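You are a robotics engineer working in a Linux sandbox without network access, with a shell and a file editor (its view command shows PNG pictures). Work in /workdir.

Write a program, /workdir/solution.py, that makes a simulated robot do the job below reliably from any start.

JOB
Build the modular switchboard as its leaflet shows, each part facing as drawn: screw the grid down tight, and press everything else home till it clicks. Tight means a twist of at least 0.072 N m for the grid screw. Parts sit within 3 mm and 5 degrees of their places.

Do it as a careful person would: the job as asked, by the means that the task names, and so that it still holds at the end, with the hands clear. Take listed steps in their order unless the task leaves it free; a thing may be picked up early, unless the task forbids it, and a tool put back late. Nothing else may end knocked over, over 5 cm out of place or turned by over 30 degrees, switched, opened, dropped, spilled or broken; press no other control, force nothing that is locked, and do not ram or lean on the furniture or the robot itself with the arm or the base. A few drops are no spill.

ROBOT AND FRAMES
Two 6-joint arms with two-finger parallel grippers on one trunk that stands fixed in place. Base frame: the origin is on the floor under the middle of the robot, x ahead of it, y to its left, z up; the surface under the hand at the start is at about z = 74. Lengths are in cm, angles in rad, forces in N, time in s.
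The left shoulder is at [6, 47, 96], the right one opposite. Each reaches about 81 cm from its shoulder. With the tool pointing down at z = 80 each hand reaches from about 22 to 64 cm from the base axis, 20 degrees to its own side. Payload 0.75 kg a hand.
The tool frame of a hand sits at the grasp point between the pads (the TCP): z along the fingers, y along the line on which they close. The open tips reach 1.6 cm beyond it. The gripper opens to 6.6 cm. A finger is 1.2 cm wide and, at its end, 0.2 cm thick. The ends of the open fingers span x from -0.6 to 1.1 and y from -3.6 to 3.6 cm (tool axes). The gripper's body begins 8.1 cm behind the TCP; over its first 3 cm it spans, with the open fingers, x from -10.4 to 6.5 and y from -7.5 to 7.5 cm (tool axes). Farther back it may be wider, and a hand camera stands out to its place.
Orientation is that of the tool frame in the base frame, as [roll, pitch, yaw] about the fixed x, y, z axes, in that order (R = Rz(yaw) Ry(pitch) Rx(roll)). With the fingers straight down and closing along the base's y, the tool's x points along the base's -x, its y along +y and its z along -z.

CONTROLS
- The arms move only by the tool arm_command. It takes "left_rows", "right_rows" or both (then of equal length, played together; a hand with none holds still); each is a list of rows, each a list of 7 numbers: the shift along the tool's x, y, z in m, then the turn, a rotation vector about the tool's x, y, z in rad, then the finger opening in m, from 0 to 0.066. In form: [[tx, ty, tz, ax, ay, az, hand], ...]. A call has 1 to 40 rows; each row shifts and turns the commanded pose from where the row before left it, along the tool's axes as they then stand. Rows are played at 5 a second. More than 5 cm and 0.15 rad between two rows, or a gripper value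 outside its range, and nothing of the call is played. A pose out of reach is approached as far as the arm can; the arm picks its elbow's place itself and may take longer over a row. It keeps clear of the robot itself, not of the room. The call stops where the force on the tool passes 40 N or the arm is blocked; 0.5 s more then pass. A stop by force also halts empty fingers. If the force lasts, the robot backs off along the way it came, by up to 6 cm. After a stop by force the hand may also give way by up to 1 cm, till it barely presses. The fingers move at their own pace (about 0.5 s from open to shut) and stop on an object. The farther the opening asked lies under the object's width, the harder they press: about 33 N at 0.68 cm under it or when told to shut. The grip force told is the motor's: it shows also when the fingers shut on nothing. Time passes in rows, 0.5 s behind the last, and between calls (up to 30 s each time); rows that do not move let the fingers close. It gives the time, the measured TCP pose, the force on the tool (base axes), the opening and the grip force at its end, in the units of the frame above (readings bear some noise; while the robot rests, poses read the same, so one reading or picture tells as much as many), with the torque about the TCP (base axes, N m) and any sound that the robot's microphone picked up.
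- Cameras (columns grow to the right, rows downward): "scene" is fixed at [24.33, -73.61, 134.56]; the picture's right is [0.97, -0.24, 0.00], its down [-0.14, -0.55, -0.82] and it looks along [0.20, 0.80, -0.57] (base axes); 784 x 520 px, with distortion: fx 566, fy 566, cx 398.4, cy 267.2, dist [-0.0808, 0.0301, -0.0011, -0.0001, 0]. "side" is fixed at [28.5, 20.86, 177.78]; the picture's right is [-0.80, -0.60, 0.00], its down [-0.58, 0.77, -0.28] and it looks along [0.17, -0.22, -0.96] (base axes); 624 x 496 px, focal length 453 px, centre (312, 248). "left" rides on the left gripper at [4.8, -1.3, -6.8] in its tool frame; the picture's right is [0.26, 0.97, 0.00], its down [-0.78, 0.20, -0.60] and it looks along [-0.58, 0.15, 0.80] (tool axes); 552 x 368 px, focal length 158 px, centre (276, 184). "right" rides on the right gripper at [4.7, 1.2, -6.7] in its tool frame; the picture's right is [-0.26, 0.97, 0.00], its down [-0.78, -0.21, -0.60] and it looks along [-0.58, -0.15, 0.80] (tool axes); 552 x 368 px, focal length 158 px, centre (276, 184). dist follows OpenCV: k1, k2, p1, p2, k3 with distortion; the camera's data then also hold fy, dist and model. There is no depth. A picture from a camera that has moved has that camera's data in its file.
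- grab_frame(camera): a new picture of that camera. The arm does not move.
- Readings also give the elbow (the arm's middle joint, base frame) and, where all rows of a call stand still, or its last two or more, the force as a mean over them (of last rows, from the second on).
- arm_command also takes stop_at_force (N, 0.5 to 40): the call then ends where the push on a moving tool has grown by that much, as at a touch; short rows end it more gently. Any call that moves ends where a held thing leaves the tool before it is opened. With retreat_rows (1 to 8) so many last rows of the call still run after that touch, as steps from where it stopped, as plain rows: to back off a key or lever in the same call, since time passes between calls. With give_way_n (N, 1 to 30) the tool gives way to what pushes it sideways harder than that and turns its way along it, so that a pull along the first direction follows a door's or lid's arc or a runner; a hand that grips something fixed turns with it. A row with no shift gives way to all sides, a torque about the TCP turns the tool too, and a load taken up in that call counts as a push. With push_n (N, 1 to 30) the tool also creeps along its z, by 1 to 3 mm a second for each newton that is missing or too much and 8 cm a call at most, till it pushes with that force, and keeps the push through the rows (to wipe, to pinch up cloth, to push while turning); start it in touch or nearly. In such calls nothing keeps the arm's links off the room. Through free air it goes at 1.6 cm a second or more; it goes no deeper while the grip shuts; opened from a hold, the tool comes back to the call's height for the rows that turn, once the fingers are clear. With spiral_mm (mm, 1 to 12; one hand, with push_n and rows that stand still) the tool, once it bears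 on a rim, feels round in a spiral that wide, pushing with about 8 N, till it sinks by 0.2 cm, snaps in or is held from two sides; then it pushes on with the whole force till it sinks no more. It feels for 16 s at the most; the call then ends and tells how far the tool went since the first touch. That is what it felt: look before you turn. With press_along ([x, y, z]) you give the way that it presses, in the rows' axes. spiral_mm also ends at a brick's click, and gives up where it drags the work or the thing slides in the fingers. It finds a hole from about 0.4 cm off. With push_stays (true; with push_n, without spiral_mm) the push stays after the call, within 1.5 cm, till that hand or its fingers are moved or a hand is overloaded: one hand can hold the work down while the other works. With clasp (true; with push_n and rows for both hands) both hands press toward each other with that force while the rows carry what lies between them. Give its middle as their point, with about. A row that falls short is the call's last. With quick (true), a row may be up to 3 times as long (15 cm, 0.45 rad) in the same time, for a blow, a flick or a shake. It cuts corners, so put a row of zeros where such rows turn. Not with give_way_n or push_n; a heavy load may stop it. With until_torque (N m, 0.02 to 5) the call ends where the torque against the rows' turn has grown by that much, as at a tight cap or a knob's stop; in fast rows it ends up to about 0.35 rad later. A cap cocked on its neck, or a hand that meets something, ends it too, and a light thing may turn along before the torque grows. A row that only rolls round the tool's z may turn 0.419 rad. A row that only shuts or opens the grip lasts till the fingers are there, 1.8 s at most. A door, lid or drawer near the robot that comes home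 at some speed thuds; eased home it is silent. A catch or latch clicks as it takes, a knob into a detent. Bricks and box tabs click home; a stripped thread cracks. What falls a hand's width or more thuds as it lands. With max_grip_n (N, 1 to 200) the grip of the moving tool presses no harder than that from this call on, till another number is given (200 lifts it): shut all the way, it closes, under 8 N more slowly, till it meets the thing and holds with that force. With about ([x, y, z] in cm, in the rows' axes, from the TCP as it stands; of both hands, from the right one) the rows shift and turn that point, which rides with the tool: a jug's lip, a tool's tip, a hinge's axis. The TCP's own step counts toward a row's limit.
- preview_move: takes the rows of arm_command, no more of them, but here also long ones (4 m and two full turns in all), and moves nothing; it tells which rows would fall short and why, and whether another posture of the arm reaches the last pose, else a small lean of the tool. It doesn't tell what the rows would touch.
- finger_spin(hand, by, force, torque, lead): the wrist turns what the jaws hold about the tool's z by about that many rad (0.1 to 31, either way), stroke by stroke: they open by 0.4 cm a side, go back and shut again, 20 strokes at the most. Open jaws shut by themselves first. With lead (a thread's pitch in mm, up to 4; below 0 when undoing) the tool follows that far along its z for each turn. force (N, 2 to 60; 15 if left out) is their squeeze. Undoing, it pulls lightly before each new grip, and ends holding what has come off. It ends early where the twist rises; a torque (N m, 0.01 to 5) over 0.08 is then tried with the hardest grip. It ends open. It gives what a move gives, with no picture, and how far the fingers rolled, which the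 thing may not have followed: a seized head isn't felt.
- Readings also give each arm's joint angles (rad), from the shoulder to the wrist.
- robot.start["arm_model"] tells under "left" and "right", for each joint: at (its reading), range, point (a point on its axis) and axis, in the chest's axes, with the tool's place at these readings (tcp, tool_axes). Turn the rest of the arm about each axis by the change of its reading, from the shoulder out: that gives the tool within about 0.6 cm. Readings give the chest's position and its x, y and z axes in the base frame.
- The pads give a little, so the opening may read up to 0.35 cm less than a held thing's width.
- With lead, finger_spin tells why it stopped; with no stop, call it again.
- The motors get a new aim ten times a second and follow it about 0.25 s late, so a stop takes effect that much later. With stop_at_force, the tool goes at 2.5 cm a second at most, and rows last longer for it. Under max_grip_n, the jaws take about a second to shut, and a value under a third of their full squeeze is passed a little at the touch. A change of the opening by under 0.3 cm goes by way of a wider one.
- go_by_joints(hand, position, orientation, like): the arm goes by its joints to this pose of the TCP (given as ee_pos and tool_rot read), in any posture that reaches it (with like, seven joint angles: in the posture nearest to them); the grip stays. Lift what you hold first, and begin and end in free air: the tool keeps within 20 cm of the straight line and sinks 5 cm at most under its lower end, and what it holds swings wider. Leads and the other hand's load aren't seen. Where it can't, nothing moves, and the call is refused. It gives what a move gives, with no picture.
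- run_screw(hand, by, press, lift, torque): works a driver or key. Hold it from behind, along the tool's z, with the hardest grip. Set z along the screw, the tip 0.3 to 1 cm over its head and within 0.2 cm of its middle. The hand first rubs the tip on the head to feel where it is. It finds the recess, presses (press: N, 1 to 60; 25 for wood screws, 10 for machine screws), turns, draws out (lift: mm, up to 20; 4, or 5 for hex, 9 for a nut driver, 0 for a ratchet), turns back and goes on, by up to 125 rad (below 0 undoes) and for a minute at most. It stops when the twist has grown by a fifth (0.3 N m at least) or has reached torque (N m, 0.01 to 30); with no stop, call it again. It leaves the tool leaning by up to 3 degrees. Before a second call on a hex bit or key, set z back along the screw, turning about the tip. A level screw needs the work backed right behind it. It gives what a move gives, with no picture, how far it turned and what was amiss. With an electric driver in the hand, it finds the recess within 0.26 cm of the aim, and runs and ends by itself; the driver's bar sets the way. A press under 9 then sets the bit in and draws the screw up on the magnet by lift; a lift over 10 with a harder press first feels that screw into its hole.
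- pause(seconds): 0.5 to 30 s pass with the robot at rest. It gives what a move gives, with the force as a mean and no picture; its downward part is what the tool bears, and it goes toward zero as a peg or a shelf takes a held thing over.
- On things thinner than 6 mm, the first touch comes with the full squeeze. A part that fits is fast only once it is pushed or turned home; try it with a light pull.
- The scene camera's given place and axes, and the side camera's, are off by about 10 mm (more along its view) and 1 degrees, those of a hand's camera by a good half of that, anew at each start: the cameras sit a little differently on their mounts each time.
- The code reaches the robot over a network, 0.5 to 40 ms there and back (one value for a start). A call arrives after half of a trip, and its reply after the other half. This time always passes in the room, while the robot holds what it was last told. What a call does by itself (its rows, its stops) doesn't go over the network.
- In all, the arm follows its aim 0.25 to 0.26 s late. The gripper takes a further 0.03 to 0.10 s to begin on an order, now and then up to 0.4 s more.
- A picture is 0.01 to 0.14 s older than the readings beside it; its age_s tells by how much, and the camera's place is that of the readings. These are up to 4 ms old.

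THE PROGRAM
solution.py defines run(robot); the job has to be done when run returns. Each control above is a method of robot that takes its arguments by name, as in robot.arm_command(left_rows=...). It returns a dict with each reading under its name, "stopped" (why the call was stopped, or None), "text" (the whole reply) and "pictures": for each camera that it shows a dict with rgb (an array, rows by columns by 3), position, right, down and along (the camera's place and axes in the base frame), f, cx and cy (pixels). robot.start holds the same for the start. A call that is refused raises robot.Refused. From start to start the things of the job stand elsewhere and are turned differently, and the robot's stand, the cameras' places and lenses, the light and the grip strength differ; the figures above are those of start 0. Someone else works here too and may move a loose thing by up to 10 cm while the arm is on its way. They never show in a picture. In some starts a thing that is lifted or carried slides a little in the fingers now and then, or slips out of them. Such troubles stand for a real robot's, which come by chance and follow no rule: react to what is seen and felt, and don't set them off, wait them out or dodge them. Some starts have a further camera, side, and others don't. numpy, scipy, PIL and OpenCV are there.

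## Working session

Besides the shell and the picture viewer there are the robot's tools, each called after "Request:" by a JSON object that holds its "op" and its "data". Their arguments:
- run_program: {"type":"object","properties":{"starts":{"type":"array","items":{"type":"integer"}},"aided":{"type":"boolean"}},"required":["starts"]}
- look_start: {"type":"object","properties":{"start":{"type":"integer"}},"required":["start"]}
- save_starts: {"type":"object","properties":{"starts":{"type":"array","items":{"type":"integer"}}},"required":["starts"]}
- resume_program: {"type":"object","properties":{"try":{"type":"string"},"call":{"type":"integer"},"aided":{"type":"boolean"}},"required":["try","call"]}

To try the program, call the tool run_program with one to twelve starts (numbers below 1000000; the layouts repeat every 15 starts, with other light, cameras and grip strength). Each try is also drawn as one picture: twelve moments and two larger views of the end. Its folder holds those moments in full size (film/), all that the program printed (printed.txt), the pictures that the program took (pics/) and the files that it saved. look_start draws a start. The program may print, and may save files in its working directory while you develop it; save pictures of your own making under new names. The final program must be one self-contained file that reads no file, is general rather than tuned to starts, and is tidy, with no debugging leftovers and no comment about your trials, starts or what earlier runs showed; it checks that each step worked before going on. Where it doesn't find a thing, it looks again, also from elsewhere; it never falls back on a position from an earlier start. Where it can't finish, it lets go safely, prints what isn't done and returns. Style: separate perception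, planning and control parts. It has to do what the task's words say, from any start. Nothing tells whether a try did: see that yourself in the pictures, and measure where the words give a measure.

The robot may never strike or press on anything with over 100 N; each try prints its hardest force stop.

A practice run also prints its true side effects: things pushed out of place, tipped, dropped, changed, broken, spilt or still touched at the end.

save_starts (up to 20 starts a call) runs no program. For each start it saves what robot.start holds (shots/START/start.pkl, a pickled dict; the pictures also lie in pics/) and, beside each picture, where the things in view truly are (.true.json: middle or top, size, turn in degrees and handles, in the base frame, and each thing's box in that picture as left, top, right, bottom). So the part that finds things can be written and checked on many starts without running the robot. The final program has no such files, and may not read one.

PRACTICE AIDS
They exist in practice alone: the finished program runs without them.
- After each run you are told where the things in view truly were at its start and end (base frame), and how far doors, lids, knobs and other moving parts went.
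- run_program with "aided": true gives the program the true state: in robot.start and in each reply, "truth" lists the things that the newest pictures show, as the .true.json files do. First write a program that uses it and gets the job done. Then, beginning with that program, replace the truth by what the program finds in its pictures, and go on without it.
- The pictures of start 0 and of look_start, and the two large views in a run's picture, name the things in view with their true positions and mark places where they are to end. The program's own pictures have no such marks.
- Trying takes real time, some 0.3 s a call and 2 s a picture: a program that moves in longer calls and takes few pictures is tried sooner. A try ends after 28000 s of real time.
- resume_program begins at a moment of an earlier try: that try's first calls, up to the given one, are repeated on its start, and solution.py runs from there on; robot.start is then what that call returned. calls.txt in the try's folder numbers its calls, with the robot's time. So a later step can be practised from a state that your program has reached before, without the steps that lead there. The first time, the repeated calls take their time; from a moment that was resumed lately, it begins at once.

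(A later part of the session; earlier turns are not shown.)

View /workdir/v/a.png

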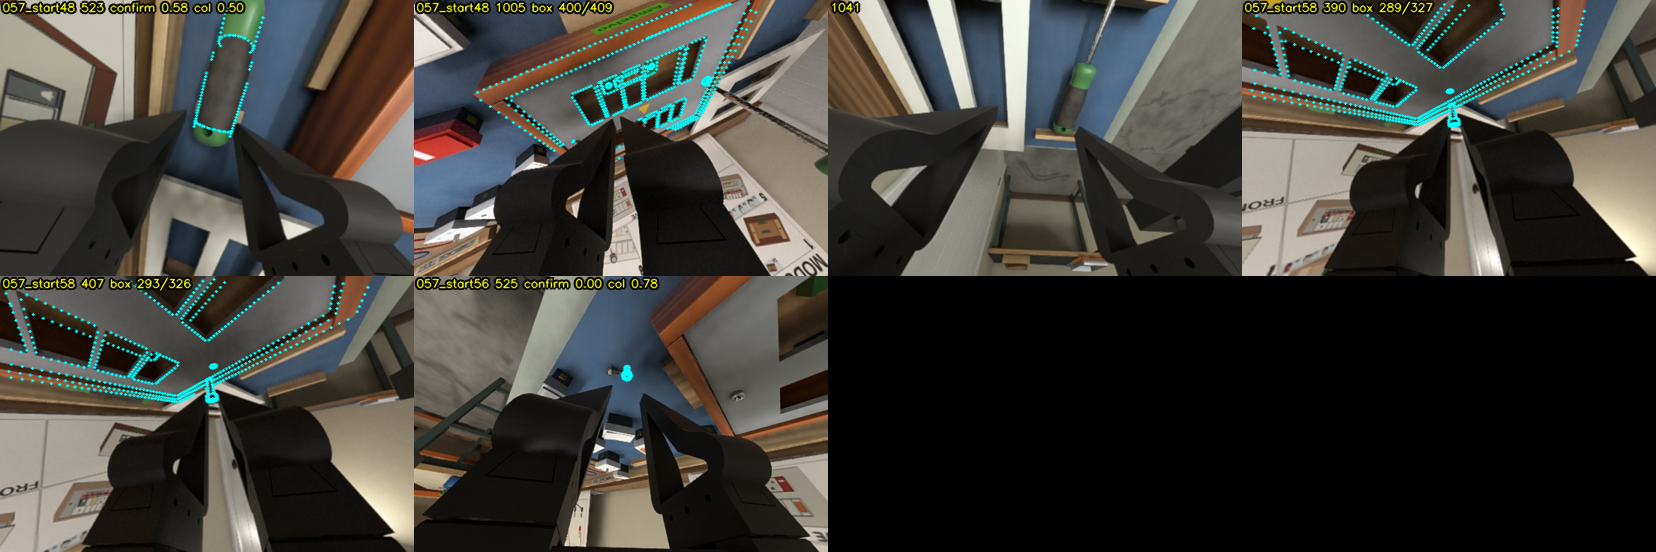

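```bash
cd /workdir && wc -l src/*.py && cat src/a_geometry.py src/b_models.py
```

```text
   155 src/a_geometry.py
   375 src/b_models.py
   614 src/c_perception.py
   412 src/d_planning.py
   163 src/e_control.py
   890 src/f_job.py
  2609 total
"""Builds the modular switchboard of the leaflet with two arms and their hand cameras.

Lengths are in cm, angles in rad, poses are 4 x 4 matrices. The work frame has its origin under the
middle of the wall box, on the mat, with x away from the robot, y to its left and z up.

The file has five parts: geometry, models, perception, planning and control.
"""
import collections
import contextlib
import functools
import itertools
from dataclasses import dataclass, field, replace

import cv2
import numpy as np
from scipy.spatial.transform import Rotation

# ======================================================================================
# Geometry
# ======================================================================================

DEG = np.pi / 180
X, Y, Z = np.eye(3)


def shift(x=0.0, y=0.0, z=0.0):
    pose = np.eye(4)
    pose[:3, 3] = x, y, z
    return pose


def turn(rotation_vector):
    pose = np.eye(4)
    pose[:3, :3] = cv2.Rodrigues(np.asarray(rotation_vector, float))[0]
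    return pose


def inverse(pose):
    result = np.eye(4)
    result[:3, :3] = pose[:3, :3].T
    result[:3, 3] = -pose[:3, :3].T @ pose[:3, 3]
    return result


def apply(pose, points):
    return np.asarray(points, float) @ pose[:3, :3].T + pose[:3, 3]


def nudged(pose, step):
    """The pose shifted by step[:3] and turned about its own origin by step[3:], in outer axes."""
    result = turn(step[3:]) @ pose
    result[:3, 3] = pose[:3, 3] + step[:3]
    return result


def difference(pose, reference):
    """The step that nudges the reference into the pose."""
    rotation = Rotation.from_matrix(pose[:3, :3] @ reference[:3, :3].T)
    return np.r_[pose[:3, 3] - reference[:3, 3], rotation.as_rotvec()]


def lever(offset):
    """Turns a small step of a body at one point into its step at a point that lies offset from it."""
    result = np.eye(6)
    result[:3, 3:] = np.cross(offset, np.eye(3))
    return result


def spread(*deviations):
    return np.diag(np.square(deviations))


def length(vectors):
    return np.linalg.norm(vectors, axis=-1)


def unit(vectors):
    return vectors / np.maximum(length(vectors), 1e-9)[..., None]


def yaw_of(pose):
    return np.arctan2(pose[1, 0], pose[0, 0])


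def tilt_of(pose):
    return np.arccos(np.clip(pose[2, 2], -1, 1))


def lattice(*axes):
    return np.stack(np.meshgrid(*axes, indexing="ij"), -1).reshape(-1, len(axes)).astype(float)


FINGERS_DOWN = turn(np.pi * Y)


class Linkage:
    """Kinematics of one arm as its motors read it: waist, shoulder, elbow and three wrist joints."""

    def __init__(self, start, side):
        model = start["arm_model"][side]
        points = np.array(model["point"])
        self.sense = np.sign(model["axis"][0][2])
        self.shoulder = points[1] + start["chest position"]
        upper = points[3] - points[1]
        self.upper = length(upper)
        self.crank = np.arctan2(length(upper[:2]), upper[2]) - model["at"][1]
        self.fore = length(points[5] - points[3])
        self.hand = length(model["tcp"] - points[5])
        self.low, self.high = np.delete(model["range"], 2, axis=0).T
        self.span = self.upper + self.fore
        self.posture = 1  # 1 while the wrist is bent down from the forearm's line, -1 while it is bent up

    def motion(self, q):
        """The tool's pose, and its step for a unit turn of each joint."""
        s = self.sense
        chain = ((s * Z, q[0], 0), (Y, q[1] + self.crank, self.upper), (Y, q[2] - self.crank, self.fore),
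                 (s * Z, q[3], 0), (Y, q[4], 0), (s * Z, q[5], self.hand))
        pose, axes, points = shift(*self.shoulder), [], []
        for axis, angle, link in chain:
            axes.append(pose[:3, :3] @ axis)
            points.append(pose[:3, 3])
            pose = pose @ turn(angle * axis) @ shift(z=link)
        return pose, np.hstack([np.cross(axes, pose[:3, 3] - points), axes]).T

    def pose(self, q):
        return self.motion(q)[0]

    def wrist(self, poses):
        """The wrist's middle as seen from the shoulder."""
        return poses[..., :3, 3] - poses[..., :3, 2] * self.hand - self.shoulder

    def joints(self, poses):
        """Joint angles for one pose or an array of poses, elbow up."""
        wrist = self.wrist(poses)
        heading = np.arctan2(wrist[..., 1], wrist[..., 0])
        cosine = (length(wrist) ** 2 - self.upper ** 2 - self.fore ** 2) / (2 * self.upper * self.fore)
        bend = np.arccos(np.clip(cosine, -1, 1))
        lean = (np.arctan2(length(wrist[..., :2]), wrist[..., 2])
                - np.arctan2(self.fore * np.sin(bend), self.upper + self.fore * np.cos(bend)))
        slope = lean + bend
        along = np.stack([np.cos(heading) * np.sin(slope), np.sin(heading) * np.sin(slope), np.cos(slope)], -1)
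        across = np.stack([-np.sin(heading), np.cos(heading), 0 * heading], -1)
        m = np.stack([np.cross(across, along), across, along], -2) @ poses[..., :3, :3]
        s, p = self.sense, self.posture
        return np.stack([s * heading, lean - self.crank, bend + self.crank,
                         s * np.arctan2(p * m[..., 1, 2], p * m[..., 0, 2]), p * np.arccos(np.clip(m[..., 2, 2], -1, 1)),
                         s * np.arctan2(p * m[..., 2, 1], -p * m[..., 2, 0])], -1)

    def weight_levers(self, q):
        """How strongly the arm's weight turns each joint, in rough units."""
        upper, fore, roll, pitch = q[..., 1] + self.crank, q[..., 1] + q[..., 2], q[..., 3], q[..., 4]
        hand = np.sin(fore) * np.cos(pitch) + np.cos(fore) * np.sin(pitch) * np.cos(roll)
        elbow = np.sin(fore) + 0.2 * hand
        return np.stack([0 * fore, 1.3 * np.sin(upper) + elbow, elbow, -np.sin(fore) * np.sin(pitch) * np.sin(roll),
                         np.cos(fore) * np.sin(pitch) + np.sin(fore) * np.cos(pitch) * np.cos(roll), 0 * fore], -1)
# ======================================================================================
# Models: the shapes of the kit, the bench and the hand, and what the leaflet asks for
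# ======================================================================================


class Shape:
    """A rigid body: the edges that show in a picture, and the blocks and upright drums that fill it."""

    def __init__(self, edges=(), solids=()):
        self.edges = np.array(edges, float).reshape(-1, 2, 3)
        self.solids = np.array(solids, float).reshape(-1, 7)
        self.centres, self.halves, self.round = self.solids[:, :3], self.solids[:, 3:6], self.solids[:, 6] > 0
        self.radius = length(abs(self.centres) + self.halves).max(initial=0)
        self.low = (self.centres - self.halves).min(0, initial=np.inf)
        self.high = (self.centres + self.halves).max(0, initial=-np.inf)

    def distance(self, points):
        """From each point to the body; below zero inside it."""
        offsets = points[..., None, :] - self.centres
        gaps = abs(offsets) - self.halves
        gaps[..., self.round, 0] = length(offsets[..., self.round, :2]) - self.halves[self.round, 0]
        gaps[..., self.round, 1] = -np.inf
        return (length(np.maximum(gaps, 0)) + np.minimum(gaps.max(-1), 0)).min(-1, initial=np.inf)

    def hides(self, eye, points, margin=-0.03):
        """Whether the body, grown by the margin, stands between the eye and each point."""
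        start, halves = eye - self.centres, np.maximum(self.halves + margin, 0.005)
        rays = (points - eye)[:, None] + 1e-9
        enter = (-np.sign(rays) * halves - start) / rays
        leave = (np.sign(rays) * halves - start) / rays
        if self.round.any():
            flat, origin = rays[..., :2], start[self.round, :2]
            nearest = -(flat * origin).sum(-1) / (flat ** 2).sum(-1)
            inside = halves[self.round, 0] ** 2 - ((origin + nearest[..., None] * flat) ** 2).sum(-1)
            chord = np.sign(inside) * np.sqrt(abs(inside)) / length(flat)
            enter[:, self.round, 0], leave[:, self.round, 0] = nearest - chord, nearest + chord
        enter, leave = enter.max(-1), leave.min(-1)
        return ((enter < leave) & (enter < 0.999) & (leave > 0)).any(-1)

    def grown(self, margin):
        return Shape(solids=self.solids + margin * np.array([0, 0, 0, 1, 1, 1, 0]))

    def corners(self):
        return lattice(*zip(self.low, self.high))

    def surface(self):
        """Points on the block that bounds the body."""
        return lattice(*(np.linspace(a, b, int((b - a) / 2) + 2) for a, b in zip(self.low, self.high)))

    def outline(self, eye):
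        """The edges, with the sides of the drums as they are seen from the eye."""
        centres, halves = self.centres[self.round], self.halves[self.round]
        towards = (eye - centres) * [1, 1, 0]
        sine = np.minimum(halves[:, :1] / np.maximum(length(towards), 1e-6)[:, None], 1)
        lines = [self.edges]
        for side in (-1, 1):
            normal = unit(towards) * sine + side * np.cross(Z, unit(towards)) * np.sqrt(1 - sine ** 2)
            middle = centres + halves[:, :1] * normal
            lines.append(np.stack([middle - halves * Z, middle + halves * Z], 1))
        return np.concatenate(lines)


def loop(corners):
    return list(zip(corners, np.roll(corners, -1, axis=0)))


def rectangle(half_x, half_y, z, x=0.0, y=0.0):
    return loop([(x + i * half_x, y + j * half_y, z) for i, j in ((-1, -1), (1, -1), (1, 1), (-1, 1))])


def circle(radius, z, x=0.0, y=0.0):
    angles = np.linspace(0, 2 * np.pi, 12 if radius < 0.8 else 24, endpoint=False)
    radius /= np.cos(angles[1] / 2)
    return loop([(x + radius * np.cos(a), y + radius * np.sin(a), z) for a in angles])


def frame(half_x, half_y, foot, top):
    """All twelve edges of a block."""
    posts = [((x, y, foot), (x, y, top)) for x in (-half_x, half_x) for y in (-half_y, half_y)]
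    return rectangle(half_x, half_y, foot) + rectangle(half_x, half_y, top) + posts


def block(half_x, half_y, foot, top, x=0.0, y=0.0):
    return [(x, y, (foot + top) / 2, half_x, half_y, (top - foot) / 2, 0)]


def drum(radius, foot, top, x=0.0, y=0.0):
    return [(x, y, (foot + top) / 2, radius, radius, (top - foot) / 2, 1)]


def span(xs, ys, zs):
    return block(np.ptp(xs) / 2, np.ptp(ys) / 2, *zs, np.mean(xs), np.mean(ys))


def both(make):
    return make(-1) + make(1)


@dataclass(eq=False)
class Thing:
    shape: Shape
    pose: np.ndarray = field(default_factory=shift)

    def distance(self, points):
        return self.shape.distance(apply(inverse(self.pose), points))

    def hides(self, eye, points, margin=-0.03):
        back = inverse(self.pose)
        return self.shape.hides(apply(back, eye), apply(back, points), margin)


MAT_HEIGHT = 75.2
MAT_X, MAT_Y = (-12.0, 20.18), (-40.56, 39.55)
TABLE_Z, TABLE_FRONT = -1.2, -15.18
BOX_X, BOX_Y, BOX_TOP = 8.0, 11.25, 5.0
INNER_X, INNER_Y, FLOOR = 7.13, 10.38, 0.66
LEDGE_Y, LEDGE_TOP = 7.64, 4.1
BAR_X, PEG_Y, SCREW_Y, ROW_X, PITCH = 3.0, 2.8, 9.0, 3.35, 2.25

BOX = Shape(
    rectangle(BOX_X, BOX_Y, BOX_TOP) + rectangle(INNER_X, INNER_Y, BOX_TOP) + rectangle(INNER_X, LEDGE_Y, FLOOR)
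    + rectangle(INNER_X, LEDGE_Y, LEDGE_TOP)[::2] + both(lambda s: rectangle(0.6, 2.0, FLOOR, s * BAR_X)),
    block(BOX_X, BOX_Y, 0, FLOOR)
    + both(lambda s: span((s * INNER_X, s * BOX_X), (-BOX_Y, BOX_Y), (0, BOX_TOP))
           + span((-BOX_X, BOX_X), (s * INNER_Y, s * BOX_Y), (0, BOX_TOP))
           + span((-INNER_X, INNER_X), (s * LEDGE_Y, s * INNER_Y), (0, LEDGE_TOP))))

BENCH = Shape(
    [((MAT_X[0], MAT_Y[0], 0), (MAT_X[0], MAT_Y[1], 0)), ((MAT_X[1], MAT_Y[0], 0), (MAT_X[1], -10, 0)),
     ((TABLE_FRONT, -60, TABLE_Z), (TABLE_FRONT, 40, TABLE_Z))] + [((MAT_X[0], y, 0), (17, y, 0)) for y in MAT_Y],
    span(MAT_X, MAT_Y, (TABLE_Z, 0)) + span((TABLE_FRONT, 28), (-90, 43), (-5, TABLE_Z)))

RACK_TOP, HOLDER_FLOOR = 2.2, 0.5
CHOCKS = both(lambda s: block(0.65, 4.6, 0, 0.9, 8.65 * s) + block(4.1, 0.65, 0, 0.9, 0, 11.9 * s))
RACK_PLACES = [(-4, 27, RACK_TOP), (11.6, 27, RACK_TOP)]
RACKS = both(lambda s: sum((block(5.8, 1.0, 0, z, x, y + 8.5 * s) for x, y, z in RACK_PLACES), []))
DRIVER_REST = sum((block(0.3, 0.6, 0, 0.8, x, y) for x in (13.4, 17.2) for y in (-6.5, 7.5)), [])
HOLDER = block(1.0, 3.0, 0, HOLDER_FLOOR, 15.7, -30.4) + both(lambda s: block(0.3, 3.0, 0, 1.3, 15.7 + 0.7 * s, -30.4))
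FITTINGS = Shape(solids=CHOCKS + RACKS + DRIVER_REST + HOLDER)

ROOM = Shape(solids=span((MAT_X[1], 22), (-90, 43), (0, 2)) + span((21, 28), (-90, 43), (0, 4.5))
             + span((27, 35), (-120, 90), (0, 90)) + span((-12, 20), (-62, -42.6), (TABLE_Z, 1.3))
             + span((-12, 20), (-100, -62), (0, 8)) + span((20, 28), (-100, -55), (0, 36))
             + sum((span((20.9 + 0.6 * step, 28), (-21, 21), (4, 9 + 5 * step)) for step in range(6)), []))
CLUTTER = Shape(solids=span((TABLE_FRONT, MAT_X[1]), (-42, 42), (0, 4.5)))  # where any loose part may stand
STAND = Shape(solids=span((-30, 18.5), (-62, 62), (60, 83.5)))

WIDEST = 6.6
FINGERTIP = np.array([0.34, 0.0, 1.63])
PAD = FINGERTIP - 0.5 * Z
FINGER_SECTIONS = np.array([  # z, x from, x to, y from and y to beyond the half opening; tool axes
    [1.63, -0.14, 0.82, 0.0, 0.18], [-2.0, -1.44, 1.55, 0.36, 1.77], [-2.8, -1.72, 1.72, 0.44, 2.5],
    [-3.5, -2.0, 1.9, 0.5, 3.0], [-4.5, -2.33, 2.06, 0.6, 3.1], [-6.0, -2.4, 2.1, 0.7, 3.0],
    [-8.1, -2.4, 2.1, 0.7, 3.0]])


def finger_corners(opening):
    """Corners by finger and cross-section, in tool axes."""
    return np.array([[[(x, side * (opening / 2 + y), z) for x in (x0, x1) for y in (y0, y1)]
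                      for z, x0, x1, y0, y1 in FINGER_SECTIONS] for side in (-1, 1)])


def finger_edges(opening, eye):
    """The straight edges that outline the fingers for a camera at the eye, in tool axes."""
    edges = []
    for side, corners in zip((-1, 1), finger_corners(opening)):
        edges.append((corners[0, 3], corners[1, 3]))
        if opening / 2 - side * eye[1] > 0.9:
            edges += [(corners[0, 0], corners[4, 0]), (corners[0, 0], corners[0, 2])]
    return edges


def finger_sections(heights):
    return np.array([np.interp(-heights, -FINGER_SECTIONS[:, 0], column) for column in FINGER_SECTIONS.T])


def finger_distance(points, opening):
    """From points in tool axes to the nearer finger; below zero inside it."""
    _, x0, x1, y0, y1 = finger_sections(points[..., 2])
    x, y = points[..., 0], abs(points[..., 1]) - opening / 2
    gaps = np.stack([np.maximum(x0 - x, x - x1), np.maximum(y0 - y, y - y1), points[..., 2] - FINGERTIP[2]], -1)
    return length(np.maximum(gaps, 0)) + np.minimum(gaps.max(-1), 0)


def hand_points(opening, mount):
    """Points on the hand's surface in tool axes, and the room that each should have to spare."""
    sections = finger_sections(np.array([1.63, 1.2, 0.7, 0.1, -0.6, -1.3, -2.0, -2.8, -3.5, -4.5, -6.0])).T
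    points = [lattice(np.linspace(x0, x1, 3), side * (opening / 2 + np.array([y0, y1])), [z])
              for z, x0, x1, y0, y1 in sections for side in (-1, 1)]
    points += [lattice([-2.7, 0, 3], np.linspace(-1, 1, 7) * max(5.3, opening / 2 + 4.2), [-8.1, -11]),
               lattice([-3.5, 3.5], [-3.5, 3.5], [-15, -19, -23]),
               lattice([-10.4, -8, -6], [-2.3, 0, 2.3], [-9.5, -13.5]),
               mount[:3, 3] + lattice([-0.6, 0.6, 1.8], [-1.2, 0, 1.2], [0.5, -2])]
    points = np.concatenate(points)
    return points, np.interp(-points[:, 2], [-1, 4.5, 8], [0, 0.08, 0.7])


# Colours of level faces, as logarithms against the mat (lightness, red over blue, green over both), and their leeway.
WHITE = (0.95, 0.48, 0.00, 0.18, 0.09, 0.04)
CREAM = (0.83, 0.70, 0.05, 0.20, 0.10, 0.04)
SLATE = (0.79, 0.37, 0.00, 0.25, 0.10, 0.04)
STEEL = (0.50, 0.48, 0.00, 0.55, 0.14, 0.04)
GREY = (0.47, 0.45, 0.00, 0.27, 0.09, 0.04)
BLACK = (-0.35, 0.40, 0.00, 0.40, 0.20, 0.06)
CRIMSON = (0.05, 1.50, -0.44, 0.50, 0.60, 0.20)
ORANGE = (0.15, 2.10, 0.25, 0.40, 0.70, 0.25)
YELLOW = (0.74, 1.60, 0.47, 0.30, 0.45, 0.20)
GREEN = (-0.10, 0.44, 0.50, 0.30, 0.20, 0.18)
BLUE = (0.08, -0.30, -0.09, 0.35, 0.25, 0.05)


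def patches(colour, points, normal=Z):
    return [(*point, *normal, *colour) for point in points]


def coat(colour, half_x, half_y, z):
    """Patches on the four upright faces of a block."""
    return both(lambda s: patches(colour, [(s * half_x, 0.7 * half_y, z)], s * X)
                + patches(colour, [(0, s * half_y, z)], s * Y))


@dataclass(eq=False)
class Kind:
    """A kind of part. Its frame lies in the middle of its foot and is the work frame's way round when built in."""
    name: str
    shape: Shape
    patches: list  # spots whose colours tell it from other kinds: point, normal, colour
    grips: list  # the point between the pads, the heading of the line on which they close, the width there
    outlines: int  # in how many turns about its z it has the same outline
    symmetry: int  # in how many of them it is the same altogether

    @property
    def plate(self):
        return self.shape.high[0] > 6

    def turns(self, count):
        return [turn(2 * np.pi * i / count * Z) for i in range(count)]


class Part(Thing):
    def __init__(self, kind, pose):
        super().__init__(kind.shape, pose)
        self.kind = kind
        self.evidence = 0.0  # the log odds that it faces this way and not the other, where only a small sign tells
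        self.inspected = False

    @property
    def exposed(self):
        """Whether it is small and stands outside the box, where a touch would topple it."""
        return self.shape.radius < 6 and (abs(self.pose[:2, 3]) > [BOX_X, BOX_Y]).any()


CAP_FOOT, CAP_TOP, ROUND = 2.3, 3.5, 12


def module(name, slots, colour, marks, edges=(), solids=(), symmetry=1):
    cap, body = slots * PITCH / 2 - 0.015, slots * PITCH / 2 - 0.215
    shape = Shape([*frame(1.92, body, 0, CAP_FOOT), *frame(2.25, cap, CAP_FOOT, CAP_TOP), *edges],
                  [*block(1.92, body, 0, CAP_FOOT), *block(2.25, cap, CAP_FOOT, CAP_TOP), *solids])
    spots = marks + coat(colour, 2.25, cap, 2.9) + coat(BLACK, 1.92, body, 0.8) + patches(BLACK, [(0, 0, 0)], -Z)
    grips = [((0, 0, z), heading * DEG, width) for z in (3.0, 3.4) for heading, width in ((0, 4.5), (90, 2 * cap))]
    return Kind(name, shape, spots, grips, 2 * slots, symmetry)


def switch(name, colour):
    plate = block(1.92, 0.9, CAP_TOP, 3.63) + block(0.6, 0.9, CAP_TOP, 3.75, 1.3) + block(0.3, 0.9, CAP_TOP, 3.83, 1.6)
    marks = patches(WHITE, [(-0.9, 0, 3.63)]) + patches(colour, [(0.3, 0, 3.65), (1.1, 0, 3.75)])
    return module(name, 1, colour, marks, solids=plate)


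def bar(name, colour):
    shape = Shape(frame(0.9, 3.5, 0, 1) + frame(0.39, 2.07, 1, 1.35) + both(lambda s: circle(0.27, 1, 0, s * PEG_Y)),
                  block(0.9, 3.5, 0, 1) + block(0.39, 2.07, 1, 1.35))
    spots = (patches(colour, lattice([-0.6, 0.6], [-2.45, 2.45], [1])) + coat(colour, 0.9, 3.5, 0.5)
             + patches(colour, [(0, -1.5, 0), (0, 1.5, 0)], -Z))
    return Kind(name, shape, spots, [((0, y, 0.8), 0, 1.8) for y in (0, -2.2, 2.2)], 2, 2)


def all_round(height, width):
    return [((0, 0, height), heading * DEG, width) for heading in range(0, 180, 30)]


def ring(radius, z, angles=(0, 90, 180, 270)):
    return [(radius * np.cos(angle * DEG), radius * np.sin(angle * DEG), z) for angle in angles]


FAN_DOTS = ring(1.76, CAP_TOP, (-120, -60, 0))
SOCKET_HOLES = [(1.16, 0, CAP_TOP), (-0.75, 0.96, CAP_TOP), (-0.75, -0.96, CAP_TOP)]
ROCKER = switch("white rocker switch", WHITE)
RED, BELL = switch("red power switch", CRIMSON), switch("grey bell push", GREY)
BLANK = module("cream blank", 1, CREAM, patches(CREAM, lattice([-1.2, 0, 1.2], [0], [CAP_TOP])), symmetry=2)
AMBER = module("amber indicator", 1, WHITE,
               patches(ORANGE, ring(0.6, 3.6, (0, 180))) + patches(WHITE, ring(1.8, CAP_TOP, (0, 180))), symmetry=2)
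FAN = module("fan regulator", 2, WHITE, patches(BLUE, FAN_DOTS[:2]) + patches(WHITE, SOCKET_HOLES),
             sum((circle(r, z, x, y) for r, (x, y, z) in zip((0.26, 0.22, 0.18), FAN_DOTS)), []), drum(0.3, CAP_TOP, 4.5))
SOCKET = module("socket", 2, WHITE, patches(BLACK, SOCKET_HOLES) + patches(WHITE, ring(1.2, CAP_TOP, (60, -60))),
                sum((circle(r, z, x, y) for r, (x, y, z) in zip((0.39, 0.31, 0.31), SOCKET_HOLES)), []))
BLUE_BAR, GREEN_BAR = bar("blue neutral bar", BLUE), bar("green earth bar", GREEN)
SCREW = Kind("grid screw",
             Shape(circle(0.43, 1.8) + circle(0.25, 1.8) + circle(0.43, 1.4) + circle(0.2, 0),
                   drum(0.43, 1.4, 1.8) + drum(0.2, 0, 1.4)),
             patches(STEEL, ring(0.3, 1.8)) + coat(STEEL, 0.14, 0.18, 0.7), all_round(1.7, 0.9), ROUND, ROUND)
SCREW_LYING = shift(y=0.9, z=0.2) @ turn(80.6 * DEG * X)
KNOB = Kind("regulator knob", Shape(circle(1.35, 0) + circle(1.33, 1.35) + circle(0.94, 1.48), drum(1.35, 0, 1.35)),
            patches(STEEL, ring(0.5, 1.48)) + patches(BLACK, ring(1.17, 1.35)) + patches(BLACK, ring(0.8, 0), -Z),
            all_round(0.95, 2.7), ROUND, ROUND)
HANDLE = 15.5  # from the screwdriver's tip to where the fingers hold it
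DRIVER = Kind("screwdriver", Shape(
    circle(0.25, 1.55) + circle(1.25, 12.75) + circle(1.6, 18.75),
    drum(0.25, 0.4, 10.3) + drum(1.26, 10.7, 12.75) + drum(1.45, 13.4, 14.2) + drum(1.6, 14.8, 19.4)
    + block(0.05, 0.05, 0, 0.4) + block(0.85, 0.85, 10.3, 20.4)),
    [patch for spoke in ring(1, 0, range(0, 360, 45)) for colour, radius, z in ((GREEN, 1.26, 12), (BLACK, 1.6, 17))
     for patch in patches(colour, [radius * np.array(spoke) + z * Z], spoke)], [], ROUND, ROUND)
DRIVER_LYING = shift(z=1.45) @ turn(-87 * DEG * X) @ shift(z=-HANDLE)
DRIVER_RESTING = shift(15.3, HANDLE - 9.7) @ DRIVER_LYING
ROWS = {ROW_X: [AMBER, ROCKER, ROCKER, ROCKER, FAN], -ROW_X: [RED, SOCKET, BLANK, ROCKER, BELL]}
MODULES = sum(ROWS.values(), [])


def slots():
    """Each module's kind, the middle of its slot in the grid and half the slot's width."""
    for x, kinds in ROWS.items():
        y = 3 * PITCH
        for kind in kinds:
            half = round(2 * kind.shape.high[1] / PITCH) * PITCH / 2
            yield kind, x, y - half, half - 0.135
            y -= 2 * half


GRID = Kind("module grid", Shape(
    rectangle(7.01, 10.28, 0.5) + both(lambda s: circle(0.24, 0.5, 0, s * SCREW_Y))
    + sum((rectangle(2.0, half, 0.5, x, y) for _, x, y, half in slots()), []),
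    block(1.35, 10.26, 0, 0.5) + both(lambda s: span((s * 5.35, s * 7), (-10.26, 10.26), (0, 0.5))
                                      + span((-7, 7), (s * 6.615, s * 10.26), (0, 0.5)))
    + sum((block(2.1, 0.135, 0, 0.5, x, y + half + 0.135) for _, x, y, half in slots() if y < 5), [])),
    patches(SLATE, lattice([-4, 4], [-8.5, 8.5], [0.5])) + patches(YELLOW, [(0, 0, 0.5)]),
    [((0, PITCH / 2, 0.1), 0, 2.7), ((0, -PITCH / 2, 0.1), 0, 2.7)], 2, 1)
COVER = Kind("cover plate", Shape(
    frame(8.2, 11.6, 0, 0.7) + both(lambda s: rectangle(2.31, 6.81, 0.7, s * ROW_X)),
    block(1.04, 11.6, 0, 0.7) + both(lambda s: span((s * 5.66, s * 8.2), (-11.6, 11.6), (0, 0.7))
                                     + span((-8.2, 8.2), (s * 6.81, s * 11.6), (0, 0.7)))),
    patches(WHITE, lattice([-7, 0, 7], [-9, 0, 9], [0.7])), [((0, 0, 0.8), 0, 2.08)], 2, 2)


@dataclass(eq=False)
class Seat:
    """The place of one part in the switchboard."""
    kind: Kind
    pose: np.ndarray
    entry: float  # how high over its seat the part meets the rim that guides it
    release: float  # how high over its seat the fingers may let it go
    force: float  # what it takes to make it click, in N; zero where nothing clicks
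    part: Part = None
    turned: float = 0.0  # how far the fingers have spun a screw
    done: bool = False


GRID_TOP, MODULE_FOOT, SCREW_FOOT = 4.6, 2.4, 3.2
FACE = MODULE_FOOT + CAP_TOP
FULL_ROWS = Shape(  # all ten modules together, without the hairlines between like colours
    both(lambda s: rectangle(2.25, 6.735, FACE, s * ROW_X))
    + [((-ROW_X - 2.25, i * PITCH, FACE), (-ROW_X + 2.25, i * PITCH, FACE)) for i in (-2, -1, 0, 2)]
    + sum((circle(0.26 - 0.04 * i, FACE, ROW_X + x, y - 2 * PITCH) for i, (x, y, _) in enumerate(FAN_DOTS)), []),
    both(lambda s: block(2.25, 6.735, GRID_TOP, FACE, s * ROW_X)))


def leaflet():
    """The seats in the order of the leaflet's steps."""
    return [Seat(BLUE_BAR, shift(BAR_X, 0, FLOOR), 0.8, 0.1, 10),
            Seat(GREEN_BAR, shift(-BAR_X, 0, FLOOR), 0.8, 0.1, 10),
            Seat(GRID, shift(z=LEDGE_TOP), BOX_TOP - LEDGE_TOP, 0, 0),
            *(Seat(SCREW, shift(0, y, SCREW_FOOT), GRID_TOP - SCREW_FOOT, 0.45, 0) for y in (-SCREW_Y, SCREW_Y)),
            *(Seat(kind, shift(x, y, MODULE_FOOT), GRID_TOP - MODULE_FOOT, 0.15, 7) for kind, x, y, _ in slots()),
            Seat(COVER, shift(z=BOX_TOP), FACE - BOX_TOP, 0.62, 10),
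            Seat(KNOB, shift(ROW_X, -2 * PITCH, FACE), 1.0, 0.2, 7)]
```

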